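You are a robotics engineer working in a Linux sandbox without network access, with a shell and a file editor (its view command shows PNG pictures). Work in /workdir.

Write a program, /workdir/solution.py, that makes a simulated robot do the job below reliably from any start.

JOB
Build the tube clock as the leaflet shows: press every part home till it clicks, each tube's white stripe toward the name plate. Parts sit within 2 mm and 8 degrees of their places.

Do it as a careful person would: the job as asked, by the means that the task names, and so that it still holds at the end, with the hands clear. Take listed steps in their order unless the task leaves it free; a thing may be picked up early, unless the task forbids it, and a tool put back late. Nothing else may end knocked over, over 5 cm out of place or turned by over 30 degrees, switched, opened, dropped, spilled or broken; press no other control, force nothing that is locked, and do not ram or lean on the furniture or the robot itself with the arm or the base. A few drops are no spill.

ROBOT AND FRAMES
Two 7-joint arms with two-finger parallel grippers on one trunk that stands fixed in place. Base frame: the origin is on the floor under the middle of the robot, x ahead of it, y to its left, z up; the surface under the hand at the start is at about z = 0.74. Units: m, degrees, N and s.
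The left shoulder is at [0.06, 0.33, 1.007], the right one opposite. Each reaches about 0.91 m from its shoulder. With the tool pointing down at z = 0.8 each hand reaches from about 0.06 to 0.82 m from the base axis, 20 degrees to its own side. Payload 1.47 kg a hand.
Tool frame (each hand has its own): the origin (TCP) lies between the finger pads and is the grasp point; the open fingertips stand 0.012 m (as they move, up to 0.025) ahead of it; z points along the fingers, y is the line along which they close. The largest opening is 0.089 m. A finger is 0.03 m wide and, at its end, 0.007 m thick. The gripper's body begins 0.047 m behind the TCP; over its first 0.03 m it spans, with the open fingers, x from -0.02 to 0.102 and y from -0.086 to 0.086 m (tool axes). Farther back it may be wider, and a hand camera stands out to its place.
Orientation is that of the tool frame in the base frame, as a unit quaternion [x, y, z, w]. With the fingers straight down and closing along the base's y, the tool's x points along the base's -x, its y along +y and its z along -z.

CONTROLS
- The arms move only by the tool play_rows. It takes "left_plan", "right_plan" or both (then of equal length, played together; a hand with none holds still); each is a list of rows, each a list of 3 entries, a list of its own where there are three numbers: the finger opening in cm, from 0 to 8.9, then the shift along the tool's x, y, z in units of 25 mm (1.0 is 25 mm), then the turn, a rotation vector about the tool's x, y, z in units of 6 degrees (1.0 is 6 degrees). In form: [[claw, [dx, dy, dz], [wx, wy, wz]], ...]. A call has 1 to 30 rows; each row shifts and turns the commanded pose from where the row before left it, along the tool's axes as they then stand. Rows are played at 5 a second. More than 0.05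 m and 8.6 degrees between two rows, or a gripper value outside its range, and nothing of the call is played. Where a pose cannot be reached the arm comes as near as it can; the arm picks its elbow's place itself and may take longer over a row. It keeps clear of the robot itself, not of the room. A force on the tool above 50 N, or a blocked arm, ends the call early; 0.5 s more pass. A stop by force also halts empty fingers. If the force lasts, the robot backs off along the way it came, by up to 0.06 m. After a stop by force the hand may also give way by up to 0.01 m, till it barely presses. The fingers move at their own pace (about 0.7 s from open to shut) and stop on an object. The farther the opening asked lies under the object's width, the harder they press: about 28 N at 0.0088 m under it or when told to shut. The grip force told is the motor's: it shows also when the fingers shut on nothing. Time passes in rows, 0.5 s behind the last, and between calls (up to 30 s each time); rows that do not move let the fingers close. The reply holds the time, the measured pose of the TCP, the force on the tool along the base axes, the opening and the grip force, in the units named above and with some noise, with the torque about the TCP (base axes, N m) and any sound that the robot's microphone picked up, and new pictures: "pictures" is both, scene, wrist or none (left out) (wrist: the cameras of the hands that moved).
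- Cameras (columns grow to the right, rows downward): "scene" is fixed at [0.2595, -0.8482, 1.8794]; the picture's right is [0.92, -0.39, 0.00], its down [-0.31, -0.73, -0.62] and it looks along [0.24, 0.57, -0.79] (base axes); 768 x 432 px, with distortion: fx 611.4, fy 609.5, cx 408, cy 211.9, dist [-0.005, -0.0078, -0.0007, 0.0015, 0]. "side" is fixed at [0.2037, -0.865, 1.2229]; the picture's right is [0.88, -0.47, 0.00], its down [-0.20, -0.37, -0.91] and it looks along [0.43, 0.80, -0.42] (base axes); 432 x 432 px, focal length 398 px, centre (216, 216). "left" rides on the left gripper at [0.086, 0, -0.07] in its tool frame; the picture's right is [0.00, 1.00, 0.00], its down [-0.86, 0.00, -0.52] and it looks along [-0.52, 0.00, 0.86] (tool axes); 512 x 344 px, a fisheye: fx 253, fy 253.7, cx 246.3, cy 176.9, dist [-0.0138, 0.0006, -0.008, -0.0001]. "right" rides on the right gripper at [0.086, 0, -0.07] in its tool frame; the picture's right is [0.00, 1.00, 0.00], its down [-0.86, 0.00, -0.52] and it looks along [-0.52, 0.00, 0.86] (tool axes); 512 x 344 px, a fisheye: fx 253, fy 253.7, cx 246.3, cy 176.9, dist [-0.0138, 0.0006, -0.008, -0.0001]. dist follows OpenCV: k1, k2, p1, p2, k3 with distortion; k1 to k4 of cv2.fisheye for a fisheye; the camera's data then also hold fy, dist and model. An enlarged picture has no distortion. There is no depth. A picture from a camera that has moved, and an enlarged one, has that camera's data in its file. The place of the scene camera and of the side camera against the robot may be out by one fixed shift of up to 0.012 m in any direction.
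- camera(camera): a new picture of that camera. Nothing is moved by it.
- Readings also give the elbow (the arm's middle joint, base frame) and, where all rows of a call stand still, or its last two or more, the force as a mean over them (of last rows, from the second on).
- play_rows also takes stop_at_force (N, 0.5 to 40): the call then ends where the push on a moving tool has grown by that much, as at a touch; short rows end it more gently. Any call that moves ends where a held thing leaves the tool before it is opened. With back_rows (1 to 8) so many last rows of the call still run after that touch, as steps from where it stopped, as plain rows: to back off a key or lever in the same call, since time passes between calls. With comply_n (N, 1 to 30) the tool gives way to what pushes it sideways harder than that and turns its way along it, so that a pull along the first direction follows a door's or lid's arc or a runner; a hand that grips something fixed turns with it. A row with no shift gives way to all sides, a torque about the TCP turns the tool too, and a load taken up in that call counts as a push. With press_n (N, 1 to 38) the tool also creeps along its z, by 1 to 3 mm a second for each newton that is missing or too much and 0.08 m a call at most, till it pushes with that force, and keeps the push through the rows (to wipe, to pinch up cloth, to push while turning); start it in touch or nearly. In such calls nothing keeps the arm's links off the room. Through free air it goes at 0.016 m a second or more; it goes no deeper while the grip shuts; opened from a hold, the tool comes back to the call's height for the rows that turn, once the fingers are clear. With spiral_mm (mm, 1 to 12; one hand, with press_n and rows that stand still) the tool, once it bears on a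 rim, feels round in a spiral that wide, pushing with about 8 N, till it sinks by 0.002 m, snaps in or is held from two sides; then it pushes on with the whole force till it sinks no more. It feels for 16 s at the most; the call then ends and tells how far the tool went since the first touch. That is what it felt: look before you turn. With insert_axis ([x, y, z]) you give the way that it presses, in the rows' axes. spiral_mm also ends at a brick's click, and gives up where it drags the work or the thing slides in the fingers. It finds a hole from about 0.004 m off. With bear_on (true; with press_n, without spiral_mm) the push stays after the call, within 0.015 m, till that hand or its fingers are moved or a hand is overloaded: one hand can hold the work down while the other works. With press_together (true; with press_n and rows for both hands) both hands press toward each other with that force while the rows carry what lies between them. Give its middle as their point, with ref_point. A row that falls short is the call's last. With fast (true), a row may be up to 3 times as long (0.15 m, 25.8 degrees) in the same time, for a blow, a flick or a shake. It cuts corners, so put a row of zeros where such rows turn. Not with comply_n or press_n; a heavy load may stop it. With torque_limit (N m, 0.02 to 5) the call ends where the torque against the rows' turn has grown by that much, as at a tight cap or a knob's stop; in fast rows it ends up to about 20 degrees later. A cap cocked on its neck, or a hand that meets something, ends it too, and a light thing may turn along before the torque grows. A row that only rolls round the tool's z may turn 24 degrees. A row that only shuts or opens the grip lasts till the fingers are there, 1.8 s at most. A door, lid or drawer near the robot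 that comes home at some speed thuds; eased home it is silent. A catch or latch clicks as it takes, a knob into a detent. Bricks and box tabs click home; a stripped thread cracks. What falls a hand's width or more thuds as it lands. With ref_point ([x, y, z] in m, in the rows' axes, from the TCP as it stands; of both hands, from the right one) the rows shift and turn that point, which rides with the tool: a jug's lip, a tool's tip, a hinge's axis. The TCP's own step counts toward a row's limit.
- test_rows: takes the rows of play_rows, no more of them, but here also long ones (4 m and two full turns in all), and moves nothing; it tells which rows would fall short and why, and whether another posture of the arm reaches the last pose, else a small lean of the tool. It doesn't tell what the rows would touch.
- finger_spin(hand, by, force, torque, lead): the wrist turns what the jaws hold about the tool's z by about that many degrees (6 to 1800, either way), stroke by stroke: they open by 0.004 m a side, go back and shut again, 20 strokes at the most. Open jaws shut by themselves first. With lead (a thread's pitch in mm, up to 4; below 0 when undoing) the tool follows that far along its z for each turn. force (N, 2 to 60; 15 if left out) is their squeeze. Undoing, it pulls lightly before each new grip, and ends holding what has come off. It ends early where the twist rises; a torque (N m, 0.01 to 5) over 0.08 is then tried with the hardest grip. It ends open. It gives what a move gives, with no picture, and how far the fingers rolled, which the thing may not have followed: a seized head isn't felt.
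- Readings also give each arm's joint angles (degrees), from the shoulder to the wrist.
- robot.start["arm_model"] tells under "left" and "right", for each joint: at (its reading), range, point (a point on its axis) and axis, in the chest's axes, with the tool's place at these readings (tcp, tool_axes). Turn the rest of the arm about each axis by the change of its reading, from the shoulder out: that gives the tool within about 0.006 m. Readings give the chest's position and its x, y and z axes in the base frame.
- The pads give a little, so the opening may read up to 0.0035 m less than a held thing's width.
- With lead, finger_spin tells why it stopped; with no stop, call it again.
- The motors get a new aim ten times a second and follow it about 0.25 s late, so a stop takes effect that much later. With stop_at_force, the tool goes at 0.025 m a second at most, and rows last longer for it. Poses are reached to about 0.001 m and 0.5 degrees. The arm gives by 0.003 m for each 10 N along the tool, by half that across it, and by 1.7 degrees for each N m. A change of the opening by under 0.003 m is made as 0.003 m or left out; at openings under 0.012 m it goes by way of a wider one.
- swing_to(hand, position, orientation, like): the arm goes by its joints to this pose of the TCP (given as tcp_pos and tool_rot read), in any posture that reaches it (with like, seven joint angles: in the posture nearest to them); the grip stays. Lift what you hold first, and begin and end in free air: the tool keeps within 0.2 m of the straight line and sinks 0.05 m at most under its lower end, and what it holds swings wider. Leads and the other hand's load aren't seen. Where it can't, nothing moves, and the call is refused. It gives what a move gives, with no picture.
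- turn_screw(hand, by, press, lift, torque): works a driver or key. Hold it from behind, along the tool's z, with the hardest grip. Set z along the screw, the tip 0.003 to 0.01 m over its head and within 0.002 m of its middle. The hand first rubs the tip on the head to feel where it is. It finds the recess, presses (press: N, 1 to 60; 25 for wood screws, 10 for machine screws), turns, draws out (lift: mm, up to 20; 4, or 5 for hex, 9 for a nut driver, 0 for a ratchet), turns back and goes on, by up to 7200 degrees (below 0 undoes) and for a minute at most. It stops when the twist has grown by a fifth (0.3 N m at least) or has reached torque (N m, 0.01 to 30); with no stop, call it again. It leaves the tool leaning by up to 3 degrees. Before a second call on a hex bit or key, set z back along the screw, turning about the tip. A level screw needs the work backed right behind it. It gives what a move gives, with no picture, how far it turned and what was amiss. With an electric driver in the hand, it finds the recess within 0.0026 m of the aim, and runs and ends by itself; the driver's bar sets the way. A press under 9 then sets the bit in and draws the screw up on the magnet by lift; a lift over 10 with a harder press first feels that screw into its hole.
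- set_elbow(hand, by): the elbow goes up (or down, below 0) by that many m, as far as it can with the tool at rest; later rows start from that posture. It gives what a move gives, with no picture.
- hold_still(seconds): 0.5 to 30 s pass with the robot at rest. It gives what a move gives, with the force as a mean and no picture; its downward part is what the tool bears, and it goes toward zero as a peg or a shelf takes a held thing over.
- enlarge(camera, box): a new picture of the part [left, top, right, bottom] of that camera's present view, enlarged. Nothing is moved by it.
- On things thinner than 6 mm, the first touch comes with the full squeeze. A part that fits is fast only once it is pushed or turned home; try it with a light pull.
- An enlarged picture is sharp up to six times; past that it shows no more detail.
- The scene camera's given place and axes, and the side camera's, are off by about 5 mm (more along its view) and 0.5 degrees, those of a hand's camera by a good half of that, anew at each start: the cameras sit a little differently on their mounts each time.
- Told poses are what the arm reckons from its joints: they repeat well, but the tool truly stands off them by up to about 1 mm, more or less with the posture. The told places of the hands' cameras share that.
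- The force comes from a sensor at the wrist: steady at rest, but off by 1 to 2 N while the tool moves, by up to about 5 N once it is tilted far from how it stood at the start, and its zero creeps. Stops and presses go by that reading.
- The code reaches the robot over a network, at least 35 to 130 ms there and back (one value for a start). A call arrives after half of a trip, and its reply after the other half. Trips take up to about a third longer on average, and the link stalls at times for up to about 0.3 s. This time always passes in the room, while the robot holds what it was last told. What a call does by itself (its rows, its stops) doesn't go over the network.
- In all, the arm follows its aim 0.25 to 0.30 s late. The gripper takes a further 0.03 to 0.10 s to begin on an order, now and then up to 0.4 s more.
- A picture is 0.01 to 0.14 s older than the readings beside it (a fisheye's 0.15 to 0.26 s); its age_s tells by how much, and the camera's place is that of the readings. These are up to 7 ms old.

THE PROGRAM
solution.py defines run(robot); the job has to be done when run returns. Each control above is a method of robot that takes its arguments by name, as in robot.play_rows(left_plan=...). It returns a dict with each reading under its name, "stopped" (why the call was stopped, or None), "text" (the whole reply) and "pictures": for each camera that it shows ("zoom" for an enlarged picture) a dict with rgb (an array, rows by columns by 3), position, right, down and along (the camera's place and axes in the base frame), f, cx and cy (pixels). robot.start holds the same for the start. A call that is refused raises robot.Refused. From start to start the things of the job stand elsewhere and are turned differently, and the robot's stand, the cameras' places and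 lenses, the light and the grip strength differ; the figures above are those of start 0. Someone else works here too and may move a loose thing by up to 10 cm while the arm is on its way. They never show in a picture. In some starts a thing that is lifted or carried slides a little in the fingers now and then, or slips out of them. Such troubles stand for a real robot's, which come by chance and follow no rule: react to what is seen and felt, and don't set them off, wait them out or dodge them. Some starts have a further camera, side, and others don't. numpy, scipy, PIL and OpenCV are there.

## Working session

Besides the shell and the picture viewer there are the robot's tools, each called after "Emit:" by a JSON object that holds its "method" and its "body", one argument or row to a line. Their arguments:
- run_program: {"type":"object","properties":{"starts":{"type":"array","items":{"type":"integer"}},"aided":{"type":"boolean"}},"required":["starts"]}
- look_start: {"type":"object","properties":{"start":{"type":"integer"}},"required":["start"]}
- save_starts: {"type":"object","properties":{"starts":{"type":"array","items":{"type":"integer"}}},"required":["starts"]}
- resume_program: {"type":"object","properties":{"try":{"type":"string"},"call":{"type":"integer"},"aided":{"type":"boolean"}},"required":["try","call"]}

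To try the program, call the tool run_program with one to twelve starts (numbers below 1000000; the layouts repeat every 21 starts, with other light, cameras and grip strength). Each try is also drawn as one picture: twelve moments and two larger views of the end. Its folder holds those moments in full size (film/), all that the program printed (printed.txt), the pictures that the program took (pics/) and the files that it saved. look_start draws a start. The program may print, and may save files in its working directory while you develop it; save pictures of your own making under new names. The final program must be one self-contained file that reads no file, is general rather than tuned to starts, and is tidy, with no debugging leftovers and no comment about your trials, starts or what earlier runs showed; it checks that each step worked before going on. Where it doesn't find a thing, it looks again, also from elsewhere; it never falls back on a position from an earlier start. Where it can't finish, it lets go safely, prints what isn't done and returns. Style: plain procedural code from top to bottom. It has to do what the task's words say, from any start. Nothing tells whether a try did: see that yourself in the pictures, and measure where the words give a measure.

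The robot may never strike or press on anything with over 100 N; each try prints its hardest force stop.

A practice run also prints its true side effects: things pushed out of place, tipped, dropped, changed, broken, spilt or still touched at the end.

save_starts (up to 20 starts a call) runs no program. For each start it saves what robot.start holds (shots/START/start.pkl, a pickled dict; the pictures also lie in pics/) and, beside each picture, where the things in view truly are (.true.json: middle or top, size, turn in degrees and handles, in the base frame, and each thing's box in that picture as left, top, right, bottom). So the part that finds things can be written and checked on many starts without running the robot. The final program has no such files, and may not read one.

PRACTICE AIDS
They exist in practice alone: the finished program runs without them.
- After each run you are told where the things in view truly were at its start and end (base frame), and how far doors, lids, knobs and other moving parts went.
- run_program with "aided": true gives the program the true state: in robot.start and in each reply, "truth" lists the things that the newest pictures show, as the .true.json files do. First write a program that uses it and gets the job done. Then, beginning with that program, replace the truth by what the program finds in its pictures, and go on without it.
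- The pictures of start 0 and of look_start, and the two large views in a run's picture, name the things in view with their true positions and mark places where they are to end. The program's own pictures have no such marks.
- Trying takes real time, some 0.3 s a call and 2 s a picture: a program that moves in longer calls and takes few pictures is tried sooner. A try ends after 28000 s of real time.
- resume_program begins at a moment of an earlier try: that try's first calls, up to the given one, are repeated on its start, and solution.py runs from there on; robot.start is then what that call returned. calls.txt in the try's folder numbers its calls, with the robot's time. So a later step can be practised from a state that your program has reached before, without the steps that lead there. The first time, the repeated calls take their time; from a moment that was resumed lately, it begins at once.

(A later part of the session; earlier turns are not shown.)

Emit:
{"method": "run_program", "body": {
  "starts": [178,179,180,181,182,183,184,185,186,187,191,190]
}}

```text
start 178: the program ran to its end; ended at 1004 s after 640 calls; force stops 0; side effects: none; picture: runs/044_start178/film.png
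truly, at the start (base frame, m): clock plinth middle [0.47, -0.061, 0.76], turned -170.0 degrees; logic module middle [0.598, 0.084, 0.748], turned 1.0 degrees; timer module middle [0.738, 0.11, 0.748], turned -50.0 degrees; power module middle [0.451, 0.123, 0.75], turned -110.0 degrees; buzzer module middle [0.614, 0.382, 0.749], turned -139.0 degrees; smoked hood middle [0.438, -0.35, 0.753], turned -84.0 degrees; brass knob middle [0.842, 0.152, 0.748], turned 149.0 degrees; brass knob middle [0.579, -0.182, 0.748], turned -44.0 degrees; dot lamp middle [0.744, 0.181, 0.762], turned 60.0 degrees; dot lamp middle [0.515, -0.308, 0.762], turned 38.0 degrees; glow tube middle [0.691, 0.028, 0.771], turned 15.0 degrees; glow tube middle [0.49, 0.327, 0.771], turned -40.0 degrees; glow tube middle [0.618, 0.151, 0.771], turned 76.0 degrees; glow tube middle [0.653, -0.071, 0.771], turned 87.0 degrees; glow tube middle [0.588, -0.396, 0.771], turned -126.0 degrees; glow tube middle [0.52, -0.269, 0.771], turned 26.0 degrees
truly, at the end (base frame, m): clock plinth middle [0.468, -0.06, 0.76], turned -171.0 degrees; logic module middle [0.526, -0.077, 0.772], turned -171.0 degrees; timer module middle [0.482, -0.084, 0.772], turned -170.0 degrees; power module middle [0.443, -0.091, 0.773], turned -170.0 degrees; buzzer module middle [0.407, -0.097, 0.772], turned -171.0 degrees; smoked hood middle [0.473, -0.086, 0.777], turned 10.0 degrees; brass knob middle [0.366, -0.104, 0.777], turned 20.0 degrees; brass knob middle [0.579, -0.068, 0.777], turned -69.0 degrees; dot lamp middle [0.506, -0.027, 0.786], turned 122.0 degrees; dot lamp middle [0.422, -0.041, 0.786], turned 49.0 degrees; glow tube middle [0.364, -0.05, 0.795], turned -171.0 degrees; glow tube middle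 [0.534, -0.022, 0.795], turned -170.0 degrees; glow tube middle [0.564, -0.017, 0.795], turned -170.0 degrees; glow tube middle [0.394, -0.045, 0.795], turned -170.0 degrees; glow tube middle [0.449, -0.036, 0.795], turned -170.0 degrees; glow tube middle [0.479, -0.031, 0.795], turned -171.0 degrees
The clock is built.

start 179: the program ran to its end; ended at 1072 s after 697 calls; force stops 0; side effects: none; picture: runs/044_start179/film.png
truly, at the start (base frame, m): clock plinth middle [0.529, -0.078, 0.76], turned 54.0 degrees; logic module middle [0.445, 0.406, 0.748], turned -79.0 degrees; timer module middle [0.524, 0.187, 0.748], turned 138.0 degrees; power module middle [0.573, 0.332, 0.75], turned -44.0 degrees; buzzer module middle [0.747, 0.182, 0.749], turned -27.0 degrees; smoked hood middle [0.447, -0.372, 0.753], turned 12.0 degrees; brass knob middle [0.584, 0.132, 0.748], turned -121.0 degrees; brass knob middle [0.742, -0.017, 0.748], turned 11.0 degrees; dot lamp middle [0.756, 0.062, 0.762], turned 106.0 degrees; dot lamp middle [0.612, -0.313, 0.762], turned 76.0 degrees; glow tube middle [0.423, 0.222, 0.771], turned -131.0 degrees; glow tube middle [0.722, 0.275, 0.771], turned 177.0 degrees; glow tube middle [0.469, 0.145, 0.771], turned 103.0 degrees; glow tube middle [0.713, -0.153, 0.771], turned -14.0 degrees; glow tube middle [0.548, -0.269, 0.771], turned 57.0 degrees; glow tube middle [0.732, -0.221, 0.771], turned 167.0 degrees
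truly, at the end (base frame, m): clock plinth middle [0.528, -0.078, 0.76], turned 54.0 degrees; logic module middle [0.475, -0.106, 0.772], turned 54.0 degrees; timer module middle [0.501, -0.071, 0.772], turned 54.0 degrees; power module middle [0.524, -0.038, 0.773], turned 54.0 degrees; buzzer module middle [0.546, -0.009, 0.772], turned 53.0 degrees; smoked hood middle [0.507, -0.062, 0.777], turned 54.0 degrees; brass knob middle [0.443, -0.15, 0.777], turned -107.0 degrees; brass knob middle [0.57, 0.025, 0.777], turned 25.0 degrees; dot lamp middle [0.575, -0.059, 0.786], turned 64.0 degrees; dot lamp middle [0.525, -0.128, 0.786], turned 124.0 degrees; glow tube middle [0.609, -0.012, 0.795], turned 52.0 degrees; glow tube middle [0.541, -0.106, 0.795], turned 54.0 degrees; glow tube middle [0.591, -0.036, 0.795], turned 54.0 degrees; glow tube middle [0.559, -0.081, 0.795], turned 54.0 degrees; glow tube middle [0.49, -0.175, 0.795], turned 58.0 degrees; glow tube middle [0.508, -0.151, 0.795], turned 54.0 degrees
The clock is built.

start 180: the program ran to its end; ended at 1214 s after 755 calls; force stops 0; side effects: none; picture: runs/044_start180/film.png
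truly, at the start (base frame, m): clock plinth middle [0.53, -0.056, 0.76], turned -85.0 degrees; logic module middle [0.739, -0.067, 0.748], turned -45.0 degrees; timer module middle [0.585, 0.328, 0.748], turned -174.0 degrees; power module middle [0.418, 0.126, 0.75], turned -154.0 degrees; buzzer module middle [0.558, 0.279, 0.749], turned 160.0 degrees; smoked hood middle [0.506, -0.411, 0.753], turned 170.0 degrees; brass knob middle [0.56, -0.316, 0.748], turned -178.0 degrees; brass knob middle [0.732, 0.116, 0.748], turned 116.0 degrees; dot lamp middle [0.553, 0.423, 0.762], turned 133.0 degrees; dot lamp middle [0.439, -0.306, 0.762], turned 44.0 degrees; glow tube middle [0.863, 0.34, 0.771], turned -134.0 degrees; glow tube middle [0.509, 0.163, 0.771], turned 77.0 degrees; glow tube middle [0.827, 0.199, 0.771], turned 118.0 degrees; glow tube middle [0.749, -0.393, 0.771], turned -29.0 degrees; glow tube middle [0.674, 0.042, 0.771], turned 75.0 degrees; glow tube middle [0.659, -0.436, 0.771], turned 123.0 degrees
truly, at the end (base frame, m): clock plinth middle [0.529, -0.057, 0.76], turned -85.0 degrees; logic module middle [0.55, -0.001, 0.772], turned -85.0 degrees; timer module middle [0.554, -0.045, 0.772], turned -85.0 degrees; power module middle [0.557, -0.084, 0.773], turned -85.0 degrees; buzzer module middle [0.56, -0.12, 0.772], turned -86.0 degrees; smoked hood middle [0.555, -0.055, 0.777], turned -85.0 degrees; brass knob middle [0.546, 0.053, 0.777], turned -160.0 degrees; brass knob middle [0.564, -0.162, 0.777], turned 13.0 degrees; dot lamp middle [0.498, -0.016, 0.786], turned 40.0 degrees; dot lamp middle [0.506, -0.102, 0.786], turned -36.0 degrees; glow tube middle [0.511, -0.16, 0.795], turned -85.0 degrees; glow tube middle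 [0.501, -0.044, 0.795], turned -84.0 degrees; glow tube middle [0.493, 0.041, 0.795], turned -86.0 degrees; glow tube middle [0.508, -0.13, 0.795], turned -84.0 degrees; glow tube middle [0.503, -0.074, 0.795], turned -84.0 degrees; glow tube middle [0.496, 0.011, 0.795], turned -85.0 degrees
Setback: the fingers did not get the buzzer
The clock is built.

start 181: the program ran to its end; ended at 882 s after 601 calls; force stops 0; side effects: none; picture: runs/044_start181/film.png
truly, at the start (base frame, m): clock plinth middle [0.448, 0.057, 0.76], turned -61.0 degrees; logic module middle [0.477, 0.373, 0.748], turned 68.0 degrees; timer module middle [0.511, 0.524, 0.748], turned 7.0 degrees; power module middle [0.746, 0.419, 0.75], turned -27.0 degrees; buzzer module middle [0.732, 0.142, 0.749], turned -10.0 degrees; smoked hood middle [0.583, -0.205, 0.753], turned -79.0 degrees; brass knob middle [0.751, -0.259, 0.748], turned -160.0 degrees; brass knob middle [0.455, 0.238, 0.748], turned 168.0 degrees; dot lamp middle [0.747, 0.184, 0.762], turned -128.0 degrees; dot lamp middle [0.462, -0.266, 0.762], turned 106.0 degrees; glow tube middle [0.633, 0.193, 0.771], turned -82.0 degrees; glow tube middle [0.638, 0.498, 0.771], turned -72.0 degrees; glow tube middle [0.684, 0.162, 0.771], turned 36.0 degrees; glow tube middle [0.76, -0.051, 0.771], turned -34.0 degrees; glow tube middle [0.592, 0.186, 0.771], turned -4.0 degrees; glow tube middle [0.516, -0.118, 0.771], turned 59.0 degrees
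truly, at the end (base frame, m): clock plinth middle [0.446, 0.056, 0.76], turned -61.0 degrees; logic module middle [0.443, 0.116, 0.772], turned -61.0 degrees; timer module middle [0.464, 0.078, 0.772], turned -61.0 degrees; power module middle [0.484, 0.042, 0.773], turned -61.0 degrees; buzzer module middle [0.501, 0.011, 0.772], turned -61.0 degrees; smoked hood middle [0.469, 0.069, 0.777], turned -61.0 degrees; brass knob middle [0.521, -0.026, 0.777], turned 177.0 degrees; brass knob middle [0.418, 0.164, 0.777], turned -94.0 degrees; dot lamp middle [0.402, 0.081, 0.786], turned 32.0 degrees; dot lamp middle [0.443, 0.006, 0.786], turned -148.0 degrees; glow tube middle [0.457, -0.019, 0.795], turned -61.0 degrees; glow tube middle [0.43, 0.03, 0.795], turned -62.0 degrees; glow tube middle [0.389, 0.106, 0.795], turned -62.0 degrees; glow tube middle [0.471, -0.045, 0.795], turned -63.0 degrees; glow tube middle [0.416, 0.057, 0.795], turned -61.0 degrees; glow tube middle [0.374, 0.132, 0.795], turned -65.0 degrees
The clock is built.

start 182: the program ran to its end; ended at 1005 s after 637 calls; force stops 0; side effects: none; picture: runs/044_start182/film.png
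truly, at the start (base frame, m): clock plinth middle [0.458, -0.03, 0.76], turned 177.0 degrees; logic module middle [0.566, 0.361, 0.748], turned 164.0 degrees; timer module middle [0.804, 0.257, 0.748], turned -97.0 degrees; power module middle [0.531, 0.118, 0.75], turned -168.0 degrees; buzzer module middle [0.571, 0.275, 0.749], turned 174.0 degrees; smoked hood middle [0.553, -0.253, 0.753], turned -92.0 degrees; brass knob middle [0.644, 0.034, 0.748], turned 5.0 degrees; brass knob middle [0.465, -0.347, 0.748], turned 131.0 degrees; dot lamp middle [0.621, 0.388, 0.762], turned -50.0 degrees; dot lamp middle [0.775, -0.099, 0.762], turned -135.0 degrees; glow tube middle [0.67, 0.367, 0.771], turned 31.0 degrees; glow tube middle [0.741, 0.166, 0.771], turned 148.0 degrees; glow tube middle [0.618, 0.076, 0.771], turned -80.0 degrees; glow tube middle [0.727, -0.411, 0.771], turned -19.0 degrees; glow tube middle [0.553, -0.409, 0.771], turned 98.0 degrees; glow tube middle [0.385, -0.192, 0.771], turned -13.0 degrees
truly, at the end (base frame, m): clock plinth middle [0.457, -0.03, 0.76], turned 176.0 degrees; logic module middle [0.509, -0.06, 0.772], turned 177.0 degrees; timer module middle [0.465, -0.057, 0.772], turned 177.0 degrees; power module middle [0.425, -0.054, 0.773], turned 176.0 degrees; buzzer module middle [0.389, -0.052, 0.772], turned 176.0 degrees; smoked hood middle [0.455, -0.056, 0.777], turned -3.0 degrees; brass knob middle [0.348, -0.05, 0.777], turned -131.0 degrees; brass knob middle [0.563, -0.063, 0.777], turned 102.0 degrees; dot lamp middle [0.416, -0.001, 0.786], turned -67.0 degrees; dot lamp middle [0.502, -0.006, 0.786], turned -41.0 degrees; glow tube middle [0.559, -0.01, 0.795], turned 177.0 degrees; glow tube middle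 [0.529, -0.008, 0.795], turned 177.0 degrees; glow tube middle [0.474, -0.004, 0.795], turned 174.0 degrees; glow tube middle [0.444, -0.003, 0.795], turned 177.0 degrees; glow tube middle [0.388, 0.001, 0.795], turned 176.0 degrees; glow tube middle [0.358, 0.003, 0.795], turned 176.0 degrees
The clock is built.

start 183: the program ran to its end; ended at 1049 s after 678 calls; force stops 0; side effects: none; picture: runs/044_start183/film.png
truly, at the start (base frame, m): clock plinth middle [0.455, -0.088, 0.76], turned -178.0 degrees; logic module middle [0.72, -0.033, 0.748], turned 10.0 degrees; timer module middle [0.517, 0.024, 0.748], turned -36.0 degrees; power module middle [0.448, 0.121, 0.75], turned -178.0 degrees; buzzer module middle [0.763, 0.331, 0.749], turned 131.0 degrees; smoked hood middle [0.442, -0.348, 0.753], turned -36.0 degrees; brass knob middle [0.835, -0.317, 0.748], turned 32.0 degrees; brass knob middle [0.652, -0.075, 0.748], turned -2.0 degrees; dot lamp middle [0.686, 0.222, 0.745], turned 78.0 degrees; dot lamp middle [0.724, -0.279, 0.762], turned 163.0 degrees; glow tube middle [0.465, 0.274, 0.771], turned -163.0 degrees; glow tube middle [0.509, 0.411, 0.771], turned -34.0 degrees; glow tube middle [0.694, 0.069, 0.771], turned 140.0 degrees; glow tube middle [0.809, -0.395, 0.771], turned -8.0 degrees; glow tube middle [0.624, -0.212, 0.771], turned -51.0 degrees; glow tube middle [0.543, -0.213, 0.771], turned 170.0 degrees
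truly, at the end (base frame, m): clock plinth middle [0.454, -0.088, 0.76], turned -178.0 degrees; logic module middle [0.509, -0.112, 0.772], turned -178.0 degrees; timer module middle [0.465, -0.114, 0.772], turned -178.0 degrees; power module middle [0.425, -0.115, 0.773], turned -178.0 degrees; buzzer module middle [0.389, -0.116, 0.772], turned -177.0 degrees; smoked hood middle [0.455, -0.114, 0.777], turned 2.0 degrees; brass knob middle [0.347, -0.118, 0.777], turned -161.0 degrees; brass knob middle [0.563, -0.11, 0.777], turned -24.0 degrees; dot lamp middle [0.496, -0.06, 0.786], turned 61.0 degrees; dot lamp middle [0.41, -0.063, 0.786], turned -105.0 degrees; glow tube middle [0.554, -0.058, 0.795], turned -177.0 degrees; glow tube middle [0.352, -0.065, 0.795], turned -178.0 degrees; glow tube middle [0.524, -0.059, 0.795], turned -178.0 degrees; glow tube middle [0.468, -0.061, 0.795], turned -178.0 degrees; glow tube middle [0.438, -0.062, 0.795], turned -175.0 degrees; glow tube middle [0.382, -0.064, 0.795], turned -178.0 degrees
The clock is built.

start 184: the program ran to its end; ended at 1105 s after 692 calls; force stops 0; side effects: none; picture: runs/044_start184/film.png
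truly, at the start (base frame, m): clock plinth middle [0.476, -0.107, 0.76], turned 74.0 degrees; logic module middle [0.788, 0.249, 0.748], turned -28.0 degrees; timer module middle [0.424, 0.225, 0.748], turned -88.0 degrees; power module middle [0.645, 0.027, 0.75], turned 158.0 degrees; buzzer module middle [0.398, 0.097, 0.749], turned -10.0 degrees; smoked hood middle [0.578, -0.381, 0.753], turned -91.0 degrees; brass knob middle [0.647, -0.047, 0.748], turned -143.0 degrees; brass knob middle [0.395, -0.28, 0.748], turned 177.0 degrees; dot lamp middle [0.558, 0.059, 0.762], turned 9.0 degrees; dot lamp middle [0.5, -0.469, 0.762], turned -165.0 degrees; glow tube middle [0.592, 0.317, 0.771], turned -115.0 degrees; glow tube middle [0.617, -0.099, 0.771], turned -143.0 degrees; glow tube middle [0.736, -0.134, 0.771], turned -119.0 degrees; glow tube middle [0.775, -0.411, 0.771], turned 56.0 degrees; glow tube middle [0.634, -0.572, 0.771], turned 19.0 degrees; glow tube middle [0.831, -0.318, 0.771], turned 142.0 degrees
truly, at the end (base frame, m): clock plinth middle [0.474, -0.107, 0.76], turned 74.0 degrees; logic module middle [0.434, -0.151, 0.772], turned 73.0 degrees; timer module middle [0.446, -0.109, 0.772], turned 74.0 degrees; power module middle [0.458, -0.071, 0.773], turned 73.0 degrees; buzzer module middle [0.468, -0.036, 0.772], turned 74.0 degrees; smoked hood middle [0.449, -0.1, 0.777], turned -106.0 degrees; brass knob middle [0.419, -0.203, 0.777], turned -118.0 degrees; brass knob middle [0.48, 0.004, 0.777], turned 108.0 degrees; dot lamp middle [0.488, -0.156, 0.786], turned 89.0 degrees; dot lamp middle [0.512, -0.073, 0.786], turned -117.0 degrees; glow tube middle [0.504, -0.1, 0.795], turned 73.0 degrees; glow tube middle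 [0.496, -0.129, 0.795], turned 74.0 degrees; glow tube middle [0.529, -0.018, 0.795], turned 73.0 degrees; glow tube middle [0.48, -0.183, 0.795], turned 72.0 degrees; glow tube middle [0.472, -0.212, 0.795], turned 73.0 degrees; glow tube middle [0.52, -0.047, 0.795], turned 73.0 degrees
The clock is built.

start 185: the program ran to its end; ended at 1179 s after 742 calls; force stops 0; side effects: none; picture: runs/044_start185/film.png
truly, at the start (base frame, m): clock plinth middle [0.589, -0.08, 0.76], turned -90.0 degrees; logic module middle [0.435, 0.318, 0.748], turned 125.0 degrees; timer module middle [0.864, 0.172, 0.748], turned 39.0 degrees; power module middle [0.549, 0.16, 0.75], turned -176.0 degrees; buzzer module middle [0.517, 0.099, 0.749], turned 23.0 degrees; smoked hood middle [0.47, -0.411, 0.753], turned 13.0 degrees; brass knob middle [0.432, -0.179, 0.748], turned 14.0 degrees; brass knob middle [0.694, -0.206, 0.748], turned -146.0 degrees; dot lamp middle [0.763, 0.184, 0.762], turned -61.0 degrees; dot lamp middle [0.778, -0.008, 0.762], turned -178.0 degrees; glow tube middle [0.688, 0.056, 0.771], turned 12.0 degrees; glow tube middle [0.663, 0.325, 0.771], turned 12.0 degrees; glow tube middle [0.566, 0.358, 0.771], turned -136.0 degrees; glow tube middle [0.6, -0.402, 0.771], turned -120.0 degrees; glow tube middle [0.48, -0.106, 0.771], turned -8.0 degrees; glow tube middle [0.5, -0.196, 0.771], turned 107.0 degrees
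truly, at the end (base frame, m): clock plinth middle [0.588, -0.081, 0.76], turned -90.0 degrees; logic module middle [0.614, -0.027, 0.772], turned -90.0 degrees; timer module middle [0.614, -0.071, 0.772], turned -90.0 degrees; power module middle [0.614, -0.111, 0.773], turned -90.0 degrees; buzzer module middle [0.614, -0.147, 0.773], turned -90.0 degrees; smoked hood middle [0.614, -0.081, 0.777], turned 90.0 degrees; brass knob middle [0.615, 0.027, 0.777], turned 74.0 degrees; brass knob middle [0.613, -0.189, 0.777], turned -63.0 degrees; dot lamp middle [0.561, -0.038, 0.786], turned 140.0 degrees; dot lamp middle [0.561, -0.124, 0.786], turned -34.0 degrees; glow tube middle [0.56, -0.182, 0.795], turned -90.0 degrees; glow tube middle [0.561, -0.01, 0.795], turned -91.0 degrees; glow tube middle [0.561, -0.066, 0.795], turned -90.0 degrees; glow tube middle [0.561, -0.152, 0.795], turned -91.0 degrees; glow tube middle [0.561, -0.096, 0.795], turned -90.0 degrees; glow tube middle [0.561, 0.02, 0.795], turned -90.0 degrees
Setback: the timer slipped
The clock is built.

start 186: the program ran to its end; ended at 1102 s after 664 calls; force stops 0; side effects: none; picture: runs/044_start186/film.png
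truly, at the start (base frame, m): clock plinth middle [0.513, -0.033, 0.76], turned 74.0 degrees; logic module middle [0.547, 0.351, 0.748], turned 15.0 degrees; timer module middle [0.585, 0.177, 0.748], turned 133.0 degrees; power module middle [0.663, -0.062, 0.75], turned 101.0 degrees; buzzer module middle [0.539, 0.215, 0.749], turned 91.0 degrees; smoked hood middle [0.496, -0.419, 0.753], turned 84.0 degrees; brass knob middle [0.729, 0.315, 0.748], turned -5.0 degrees; brass knob middle [0.62, -0.221, 0.748], turned 153.0 degrees; dot lamp middle [0.767, 0.157, 0.762], turned -63.0 degrees; dot lamp middle [0.67, -0.414, 0.764], turned 14.0 degrees; glow tube middle [0.633, 0.397, 0.771], turned -107.0 degrees; glow tube middle [0.43, 0.202, 0.771], turned 1.0 degrees; glow tube middle [0.639, 0.033, 0.771], turned 69.0 degrees; glow tube middle [0.751, -0.328, 0.771], turned 175.0 degrees; glow tube middle [0.703, 0.023, 0.771], turned 24.0 degrees; glow tube middle [0.716, -0.173, 0.771], turned -40.0 degrees
truly, at the end (base frame, m): clock plinth middle [0.512, -0.033, 0.76], turned 75.0 degrees; logic module middle [0.473, -0.078, 0.772], turned 75.0 degrees; timer module middle [0.484, -0.036, 0.772], turned 74.0 degrees; power module middle [0.495, 0.003, 0.773], turned 74.0 degrees; buzzer module middle [0.504, 0.038, 0.772], turned 75.0 degrees; smoked hood middle [0.487, -0.026, 0.777], turned 75.0 degrees; brass knob middle [0.516, 0.078, 0.777], turned -168.0 degrees; brass knob middle [0.458, -0.13, 0.777], turned -17.0 degrees; dot lamp middle [0.527, -0.082, 0.786], turned -42.0 degrees; dot lamp middle [0.549, 0.001, 0.786], turned -173.0 degrees; glow tube middle [0.511, -0.138, 0.795], turned 74.0 degrees; glow tube middle [0.519, -0.109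, 0.795], turned 75.0 degrees; glow tube middle [0.542, -0.026, 0.795], turned 77.0 degrees; glow tube middle [0.534, -0.055, 0.795], turned 75.0 degrees; glow tube middle [0.557, 0.028, 0.795], turned 71.0 degrees; glow tube middle [0.565, 0.057, 0.795], turned 75.0 degrees
The clock is built.

start 187: the program ran to its end; ended at 1299 s after 817 calls; force stops 0; side effects: none; picture: runs/044_start187/film.png
truly, at the start (base frame, m): clock plinth middle [0.562, -0.102, 0.76], turned 85.0 degrees; logic module middle [0.769, 0.232, 0.748], turned -67.0 degrees; timer module middle [0.447, 0.231, 0.748], turned -155.0 degrees; power module middle [0.444, 0.09, 0.75], turned -110.0 degrees; buzzer module middle [0.603, 0.209, 0.749], turned -129.0 degrees; smoked hood middle [0.743, -0.224, 0.753], turned -86.0 degrees; brass knob middle [0.424, -0.229, 0.748], turned 145.0 degrees; brass knob middle [0.788, -0.345, 0.748], turned 128.0 degrees; dot lamp middle [0.743, 0.055, 0.762], turned 101.0 degrees; dot lamp middle [0.512, -0.321, 0.762], turned -40.0 degrees; glow tube middle [0.606, 0.259, 0.771], turned -120.0 degrees; glow tube middle [0.662, -0.147, 0.771], turned 75.0 degrees; glow tube middle [0.705, 0.034, 0.771], turned 127.0 degrees; glow tube middle [0.493, -0.484, 0.771], turned -100.0 degrees; glow tube middle [0.493, -0.272, 0.771], turned -112.0 degrees; glow tube middle [0.901, -0.343, 0.771], turned 31.0 degrees
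truly, at the end (base frame, m): clock plinth middle [0.56, -0.102, 0.76], turned 85.0 degrees; logic module middle [0.529, -0.154, 0.772], turned 85.0 degrees; timer module middle [0.533, -0.11, 0.772], turned 85.0 degrees; power module middle [0.536, -0.07, 0.773], turned 85.0 degrees; buzzer module middle [0.539, -0.034, 0.772], turned 85.0 degrees; smoked hood middle [0.534, -0.1, 0.777], turned -95.0 degrees; brass knob middle [0.525, -0.208, 0.777], turned -48.0 degrees; brass knob middle [0.543, 0.007, 0.777], turned -167.0 degrees; dot lamp middle [0.59, -0.062, 0.786], turned 59.0 degrees; dot lamp middle [0.583, -0.147, 0.786], turned 58.0 degrees; glow tube middle [0.595, -0.004, 0.795], turned 84.0 degrees; glow tube middle [0.586, -0.119, 0.795], turned 85.0 degrees; glow tube middle [0.578, -0.205, 0.795], turned 86.0 degrees; glow tube middle [0.593, -0.034, 0.795], turned 86.0 degrees; glow tube middle [0.588, -0.09, 0.795], turned 85.0 degrees; glow tube middle [0.581, -0.175, 0.795], turned 84.0 degrees
The clock is built.

start 191: the program ran to its end; ended at 1067 s after 668 calls; force stops 0; side effects: none; picture: runs/044_start191/film.png
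truly, at the start (base frame, m): clock plinth middle [0.589, 0.02, 0.76], turned -90.0 degrees; logic module middle [0.74, 0.01, 0.748], turned -53.0 degrees; timer module middle [0.698, 0.17, 0.748], turned -158.0 degrees; power module middle [0.791, 0.119, 0.75], turned -92.0 degrees; buzzer module middle [0.748, 0.231, 0.749], turned -156.0 degrees; smoked hood middle [0.485, -0.424, 0.753], turned -164.0 degrees; brass knob middle [0.617, 0.222, 0.748], turned 59.0 degrees; brass knob middle [0.747, 0.159, 0.748], turned 86.0 degrees; dot lamp middle [0.453, 0.217, 0.762], turned -75.0 degrees; dot lamp middle [0.698, -0.081, 0.762], turned 13.0 degrees; glow tube middle [0.635, 0.43, 0.771], turned 142.0 degrees; glow tube middle [0.715, 0.097, 0.771], turned -167.0 degrees; glow tube middle [0.473, -0.015, 0.771], turned -140.0 degrees; glow tube middle [0.76, -0.263, 0.771], turned -102.0 degrees; glow tube middle [0.741, -0.142, 0.771], turned -52.0 degrees; glow tube middle [0.579, -0.18, 0.771], turned 101.0 degrees
truly, at the end (base frame, m): clock plinth middle [0.589, 0.02, 0.76], turned -90.0 degrees; logic module middle [0.615, 0.074, 0.772], turned -91.0 degrees; timer module middle [0.615, 0.03, 0.772], turned -90.0 degrees; power module middle [0.615, -0.01, 0.773], turned -90.0 degrees; buzzer module middle [0.615, -0.046, 0.772], turned -89.0 degrees; smoked hood middle [0.615, 0.02, 0.777], turned 90.0 degrees; brass knob middle [0.615, 0.128, 0.777], turned -31.0 degrees; brass knob middle [0.615, -0.088, 0.777], turned -19.0 degrees; dot lamp middle [0.562, 0.063, 0.786], turned -141.0 degrees; dot lamp middle [0.562, -0.023, 0.786], turned 110.0 degrees; glow tube middle [0.562, 0.121, 0.795], turned -90.0 degrees; glow tube middle [0.562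, -0.051, 0.795], turned -90.0 degrees; glow tube middle [0.562, 0.005, 0.795], turned -91.0 degrees; glow tube middle [0.562, 0.035, 0.795], turned -91.0 degrees; glow tube middle [0.562, -0.081, 0.795], turned -91.0 degrees; glow tube middle [0.562, 0.091, 0.795], turned -90.0 degrees
The clock is built.

start 190: the program ran to its end; ended at 1647 s after 968 calls; force stops 0; side effects: none; picture: runs/044_start190/film.png
truly, at the start (base frame, m): clock plinth middle [0.589, 0.07, 0.76], turned -90.0 degrees; logic module middle [0.433, 0.082, 0.748], turned -71.0 degrees; timer module middle [0.733, 0.32, 0.748], turned 169.0 degrees; power module middle [0.457, 0.366, 0.75], turned -165.0 degrees; buzzer module middle [0.714, 0.003, 0.749], turned -158.0 degrees; smoked hood middle [0.441, -0.257, 0.753], turned 139.0 degrees; brass knob middle [0.556, -0.101, 0.748], turned 19.0 degrees; brass knob middle [0.693, 0.152, 0.748], turned -120.0 degrees; dot lamp middle [0.59, 0.362, 0.762], turned -50.0 degrees; dot lamp middle [0.716, 0.045, 0.762], turned -144.0 degrees; glow tube middle [0.519, 0.54, 0.771], turned -16.0 degrees; glow tube middle [0.595, 0.458, 0.771], turned -106.0 degrees; glow tube middle [0.513, 0.607, 0.771], turned 57.0 degrees; glow tube middle [0.69, -0.071, 0.771], turned 138.0 degrees; glow tube middle [0.577, -0.255, 0.771], turned 72.0 degrees; glow tube middle [0.456, 0.007, 0.771], turned 159.0 degrees
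truly, at the end (base frame, m): clock plinth middle [0.588, 0.07, 0.76], turned -90.0 degrees; logic module middle [0.613, 0.124, 0.772], turned -89.0 degrees; timer module middle [0.614, 0.08, 0.772], turned -89.0 degrees; power module middle [0.614, 0.04, 0.773], turned -90.0 degrees; buzzer module middle [0.614, 0.004, 0.772], turned -90.0 degrees; smoked hood middle [0.614, 0.07, 0.777], turned -90.0 degrees; brass knob middle [0.614, -0.038, 0.777], turned -94.0 degrees; brass knob middle [0.613, 0.178, 0.777], turned -55.0 degrees; dot lamp middle [0.561, 0.027, 0.786], turned -123.0 degrees; dot lamp middle [0.56, 0.113, 0.786], turned 53.0 degrees; glow tube middle [0.561, 0.055, 0.795], turned -90.0 degrees; glow tube middle [0.56, 0.141, 0.795], turned -90.0 degrees; glow tube middle [0.561, -0.001, 0.795], turned -91.0 degrees; glow tube middle [0.561, -0.031, 0.795], turned -89.0 degrees; glow tube middle [0.561, 0.085, 0.795], turned -88.0 degrees; glow tube middle [0.56, 0.171, 0.795], turned -90.0 degrees
Setback: the timer slipped
Setback: the logic has slid too far in the fingers to be pressed
Setback: the knob slipped
The clock is built.
```

```bash
cd /workdir; python3 dev/chk.py <<'EOF'
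178;468 -60 -171;526 -77 772 -171;482 -84 772 -170;443 -91 773 -170;407 -97 772 -171;473 -86 777 10;366 -104 777 0;579 -68 777 0;506 -27 786 0;422 -41 786 0;364 -50 795 -171;534 -22 795 -170;564 -17 795 -170;394 -45 795 -170;449 -36 795 -170;479 -31 795 -171
179;528 -78 54;475 -106 772 54;501 -71 772 54;524 -38 773 54;546 -9 772 53;507 -62 777 54;443 -150 777 0;570 25 777 0;575 -59 786 0;525 -128 786 0;609 -12 795 52;541 -106 795 54;591 -36 795 54;559 -81 795 54;490 -175 795 58;508 -151 795 54
180;529 -57 -85;550 -1 772 -85;554 -45 772 -85;557 -84 773 -85;560 -120 772 -86;555 -55 777 -85;546 53 777 0;564 -162 777 0;498 -16 786 0;506 -102 786 0;511 -160 795 -85;501 -44 795 -84;493 41 795 -86;508 -130 795 -84;503 -74 795 -84;496 11 795 -85
181;446 56 -61;443 116 772 -61;464 78 772 -61;484 42 773 -61;501 11 772 -61;469 69 777 -61;521 -26 777 0;418 164 777 0;402 81 786 0;443 6 786 0;457 -19 795 -61;430 30 795 -62;389 106 795 -62;471 -45 795 -63;416 57 795 -61;374 132 795 -65
182;457 -30 176;509 -60 772 177;465 -57 772 177;425 -54 773 176;389 -52 772 176;455 -56 777 -3;348 -50 777 0;563 -63 777 0;416 -1 786 0;502 -6 786 0;559 -10 795 177;529 -8 795 177;474 -4 795 174;444 -3 795 177;388 1 795 176;358 3 795 176
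183;454 -88 -178;509 -112 772 -178;465 -114 772 -178;425 -115 773 -178;389 -116 772 -177;455 -114 777 2;347 -118 777 0;563 -110 777 0;496 -60 786 0;410 -63 786 0;554 -58 795 -177;352 -65 795 -178;524 -59 795 -178;468 -61 795 -178;438 -62 795 -175;382 -64 795 -178
184;474 -107 74;434 -151 772 73;446 -109 772 74;458 -71 773 73;468 -36 772 74;449 -100 777 -106;419 -203 777 0;480 4 777 0;488 -156 786 0;512 -73 786 0;504 -100 795 73;496 -129 795 74;529 -18 795 73;480 -183 795 72;472 -212 795 73;520 -47 795 73
185;588 -81 -90;614 -27 772 -90;614 -71 772 -90;614 -111 773 -90;614 -147 773 -90;614 -81 777 90;615 27 777 0;613 -189 777 0;561 -38 786 0;561 -124 786 0;560 -182 795 -90;561 -10 795 -91;561 -66 795 -90;561 -152 795 -91;561 -96 795 -90;561 20 795 -90
186;512 -33 75;473 -78 772 75;484 -36 772 74;495 3 773 74;504 38 772 75;487 -26 777 75;516 78 777 0;458 -130 777 0;527 -82 786 0;549 1 786 0;511 -138 795 74;519 -109 795 75;542 -26 795 77;534 -55 795 75;557 28 795 71;565 57 795 75
187;560 -102 85;529 -154 772 85;533 -110 772 85;536 -70 773 85;539 -34 772 85;534 -100 777 -95;525 -208 777 0;543 7 777 0;590 -62 786 0;583 -147 786 0;595 -4 795 84;586 -119 795 85;578 -205 795 86;593 -34 795 86;588 -90 795 85;581 -175 795 84
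191;589 20 -90;615 74 772 -91;615 30 772 -90;615 -10 773 -90;615 -46 772 -89;615 20 777 90;615 128 777 0;615 -88 777 0;562 63 786 0;562 -23 786 0;562 121 795 -90;562 -51 795 -90;562 5 795 -91;562 35 795 -91;562 -81 795 -91;562 91 795 -90
190;588 70 -90;613 124 772 -89;614 80 772 -89;614 40 773 -90;614 4 772 -90;614 70 777 -90;614 -38 777 0;613 178 777 0;561 27 786 0;560 113 786 0;561 55 795 -90;560 141 795 -90;561 -1 795 -91;561 -31 795 -89;561 85 795 -88;560 171 795 -90
EOF
cp solution.py dev/solution_044.py; cmp solution.py runs/044_start190/solution.py && cmp solution.py runs/043_start166/solution.py && echo same; grep -nEi "truth|pickle|open\(|\bstart [0-9]|trial|debug|todo" solution.py; awk 'length>120' solution.py | wc -l; grep -n "print(" solution.py; grep -n "#" solution.py | grep -v "\-\-\-\-" | cut -c1-140
```

```text
178 seats filled 15 worst xy 1.5 mm (mean offset [-0.3 -0.6]) worst z 0.0 worst yaw 1.0
179 seats filled 15 worst xy 0.8 mm (mean offset [ 0.2 -0.7]) worst z 0.0 worst yaw 4.0
180 seats filled 15 worst xy 0.8 mm (mean offset [-0.1 -1.1]) worst z 0.0 worst yaw 1.0
181 seats filled 15 worst xy 1.9 mm (mean offset [-0.2 -0.4]) worst z 0.0 worst yaw 4.0
182 seats filled 15 worst xy 1.7 mm (mean offset [ 0.1 -0.6]) worst z 0.0 worst yaw 2.0
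183 seats filled 15 worst xy 0.5 mm (mean offset [-0.  -0.7]) worst z 0.0 worst yaw 3.0
184 seats filled 15 worst xy 1.4 mm (mean offset [ 0.  -1.2]) worst z 0.0 worst yaw 2.0
185 seats filled 15 worst xy 1.0 mm (mean offset [-0.  -1.1]) worst z 1.0 worst yaw 1.0
186 seats filled 15 worst xy 1.2 mm (mean offset [-0.1 -1. ]) worst z 0.0 worst yaw 4.0
187 seats filled 15 worst xy 1.0 mm (mean offset [-0.3 -0.8]) worst z 0.0 worst yaw 1.0
191 seats filled 15 worst xy 0.0 mm (mean offset [-0. -1.]) worst z 0.0 worst yaw 1.0
190 seats filled 15 worst xy 1.0 mm (mean offset [-0.  -1.3]) worst z 0.0 worst yaw 2.0
same
0
782:def footprint(solids, pose, margin):
793:    return footprint(assembly(), WORLD["plinth"], 0)
810:    bare[footprint(SHAPES["plinth"], WORLD["plinth"], 0.014) > 0] = 1
821:    WORLD["loose"] = np.maximum(WORLD["loose"], footprint(SHAPES[kind], pose, 0.002))
826:    under = footprint(SHAPES[kind], pose, 0.006)
903:    troubled, off_plinth = WORLD["setbacks"] > 0, footprint(SHAPES["plinth"], WORLD["plinth"], 0.004) == 0
1568:            print("Setback:", trouble)
1576:            print("Setback:", trouble)
1577:    print("Not done: " + ", ".join(kind for kind, _ in steps_left()) if steps_left() else "The clock is built.")
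71:# A thing is a list of convex solids (colour, corners, traced), lowest first, given in mm
72:# from the middle of its foot. The outlines of the traced solids serve for measuring.
288:        # What shows through glass is not part of the thing, and of the smoked hood only the rim is.
313:# Red over green, blue over green and brightness, as logarithms against the table: middle and spread.
325:# Two more layers of evidence follow these: for brass in any light, and for the table or a wooden rack.
328:# The colours that give a thing away, each with the height (mm) at which it shows on an upright thing.
329:# The first shows however the thing lies.
334:# The turns by which a thing may have tipped over, each with how far (mm) it is then off the table.
339:# Maps of the table have a value for each of these points.
736:    # A close-up may show no table at all; then the colour from this camera's last wide view holds.
762:# Where the TCP goes to look over the table (ahead, to its own side), and how far the tool leans there.
765:# Scores of a wide view above which a tall part is taken to stand there.
902:    # After a setback any part may have fallen over, onto the plinth or against something large.
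921:# These parts settle upright by themselves when they are let go at a tilt.
923:# The hand camera's line of sight to a part in the fingers.
955:    # The glass has twelve facets, and sits best in the fingers when held across two of them.
959:# Grips that leave the top of a part free for the other hand, whose fingertips stay above HEAD_FLOOR.
1097:        # A module that has rolled far over is laid on its head, where its pins can be taken.
1119:            # After setbacks chance has a say, so that the same way is not tried over and over.
1180:# The scores of a close-up above which it shows the part, and above which no other find need be looked at.
1182:# How far (mm and degrees) parts may move in the fingers where this differs from the rest: modules held by
1183:# a round component can twist, and the hood only sinks, since pressing levels it.
1198:        # Colours tell the hood's place only roughly, so the edges of its top are sought from further off first.
1235:        # What seems to be a fallen part may be another part that stands.
1316:    # The long hood still comes between the fingers if it has been moved along its length.
1333:    # The first look saw the whole part, so its pose holds unless the colours lead to a clearly better fit.
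1466:    # The pin strips of a module need a firm push right from the rim.
1476:        # How the hood hangs in the fingers is less well known than for the other parts.
1479:        # A long part may have sunk at one end only; a wider circle lets the other end drop in.
1502:        # Pictures hardly tell which way up the smoked hood is, but upside down it stays far above its seat.
1514:    # A part that keeps giving trouble where it is goes to a free place first.
grep: warning: stray \ before -
grep: warning: stray \ before -
grep: warning: stray \ before -
```

View /workdir/runs/044_start190/film.png

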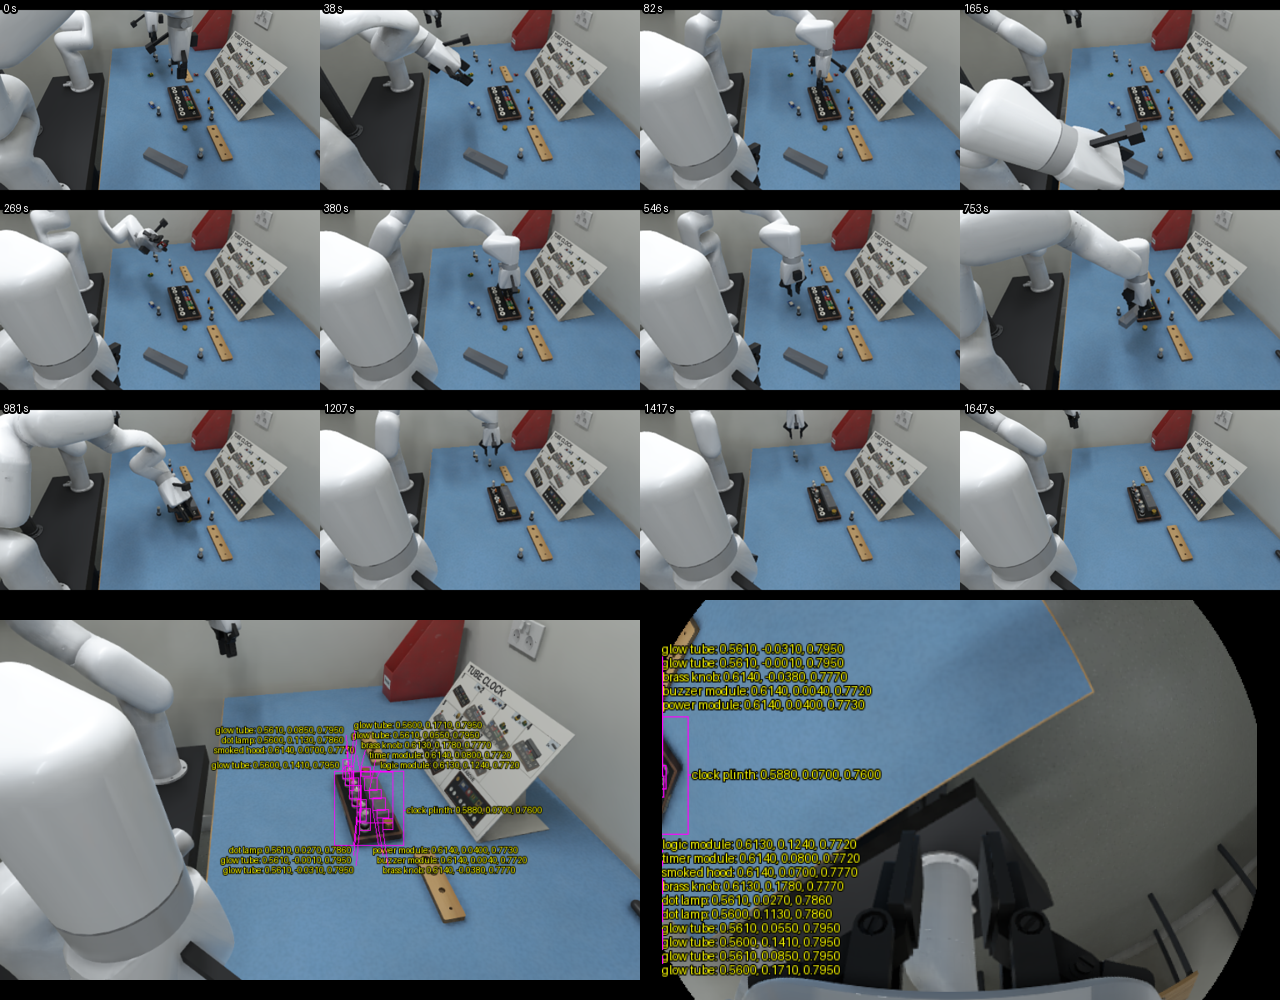

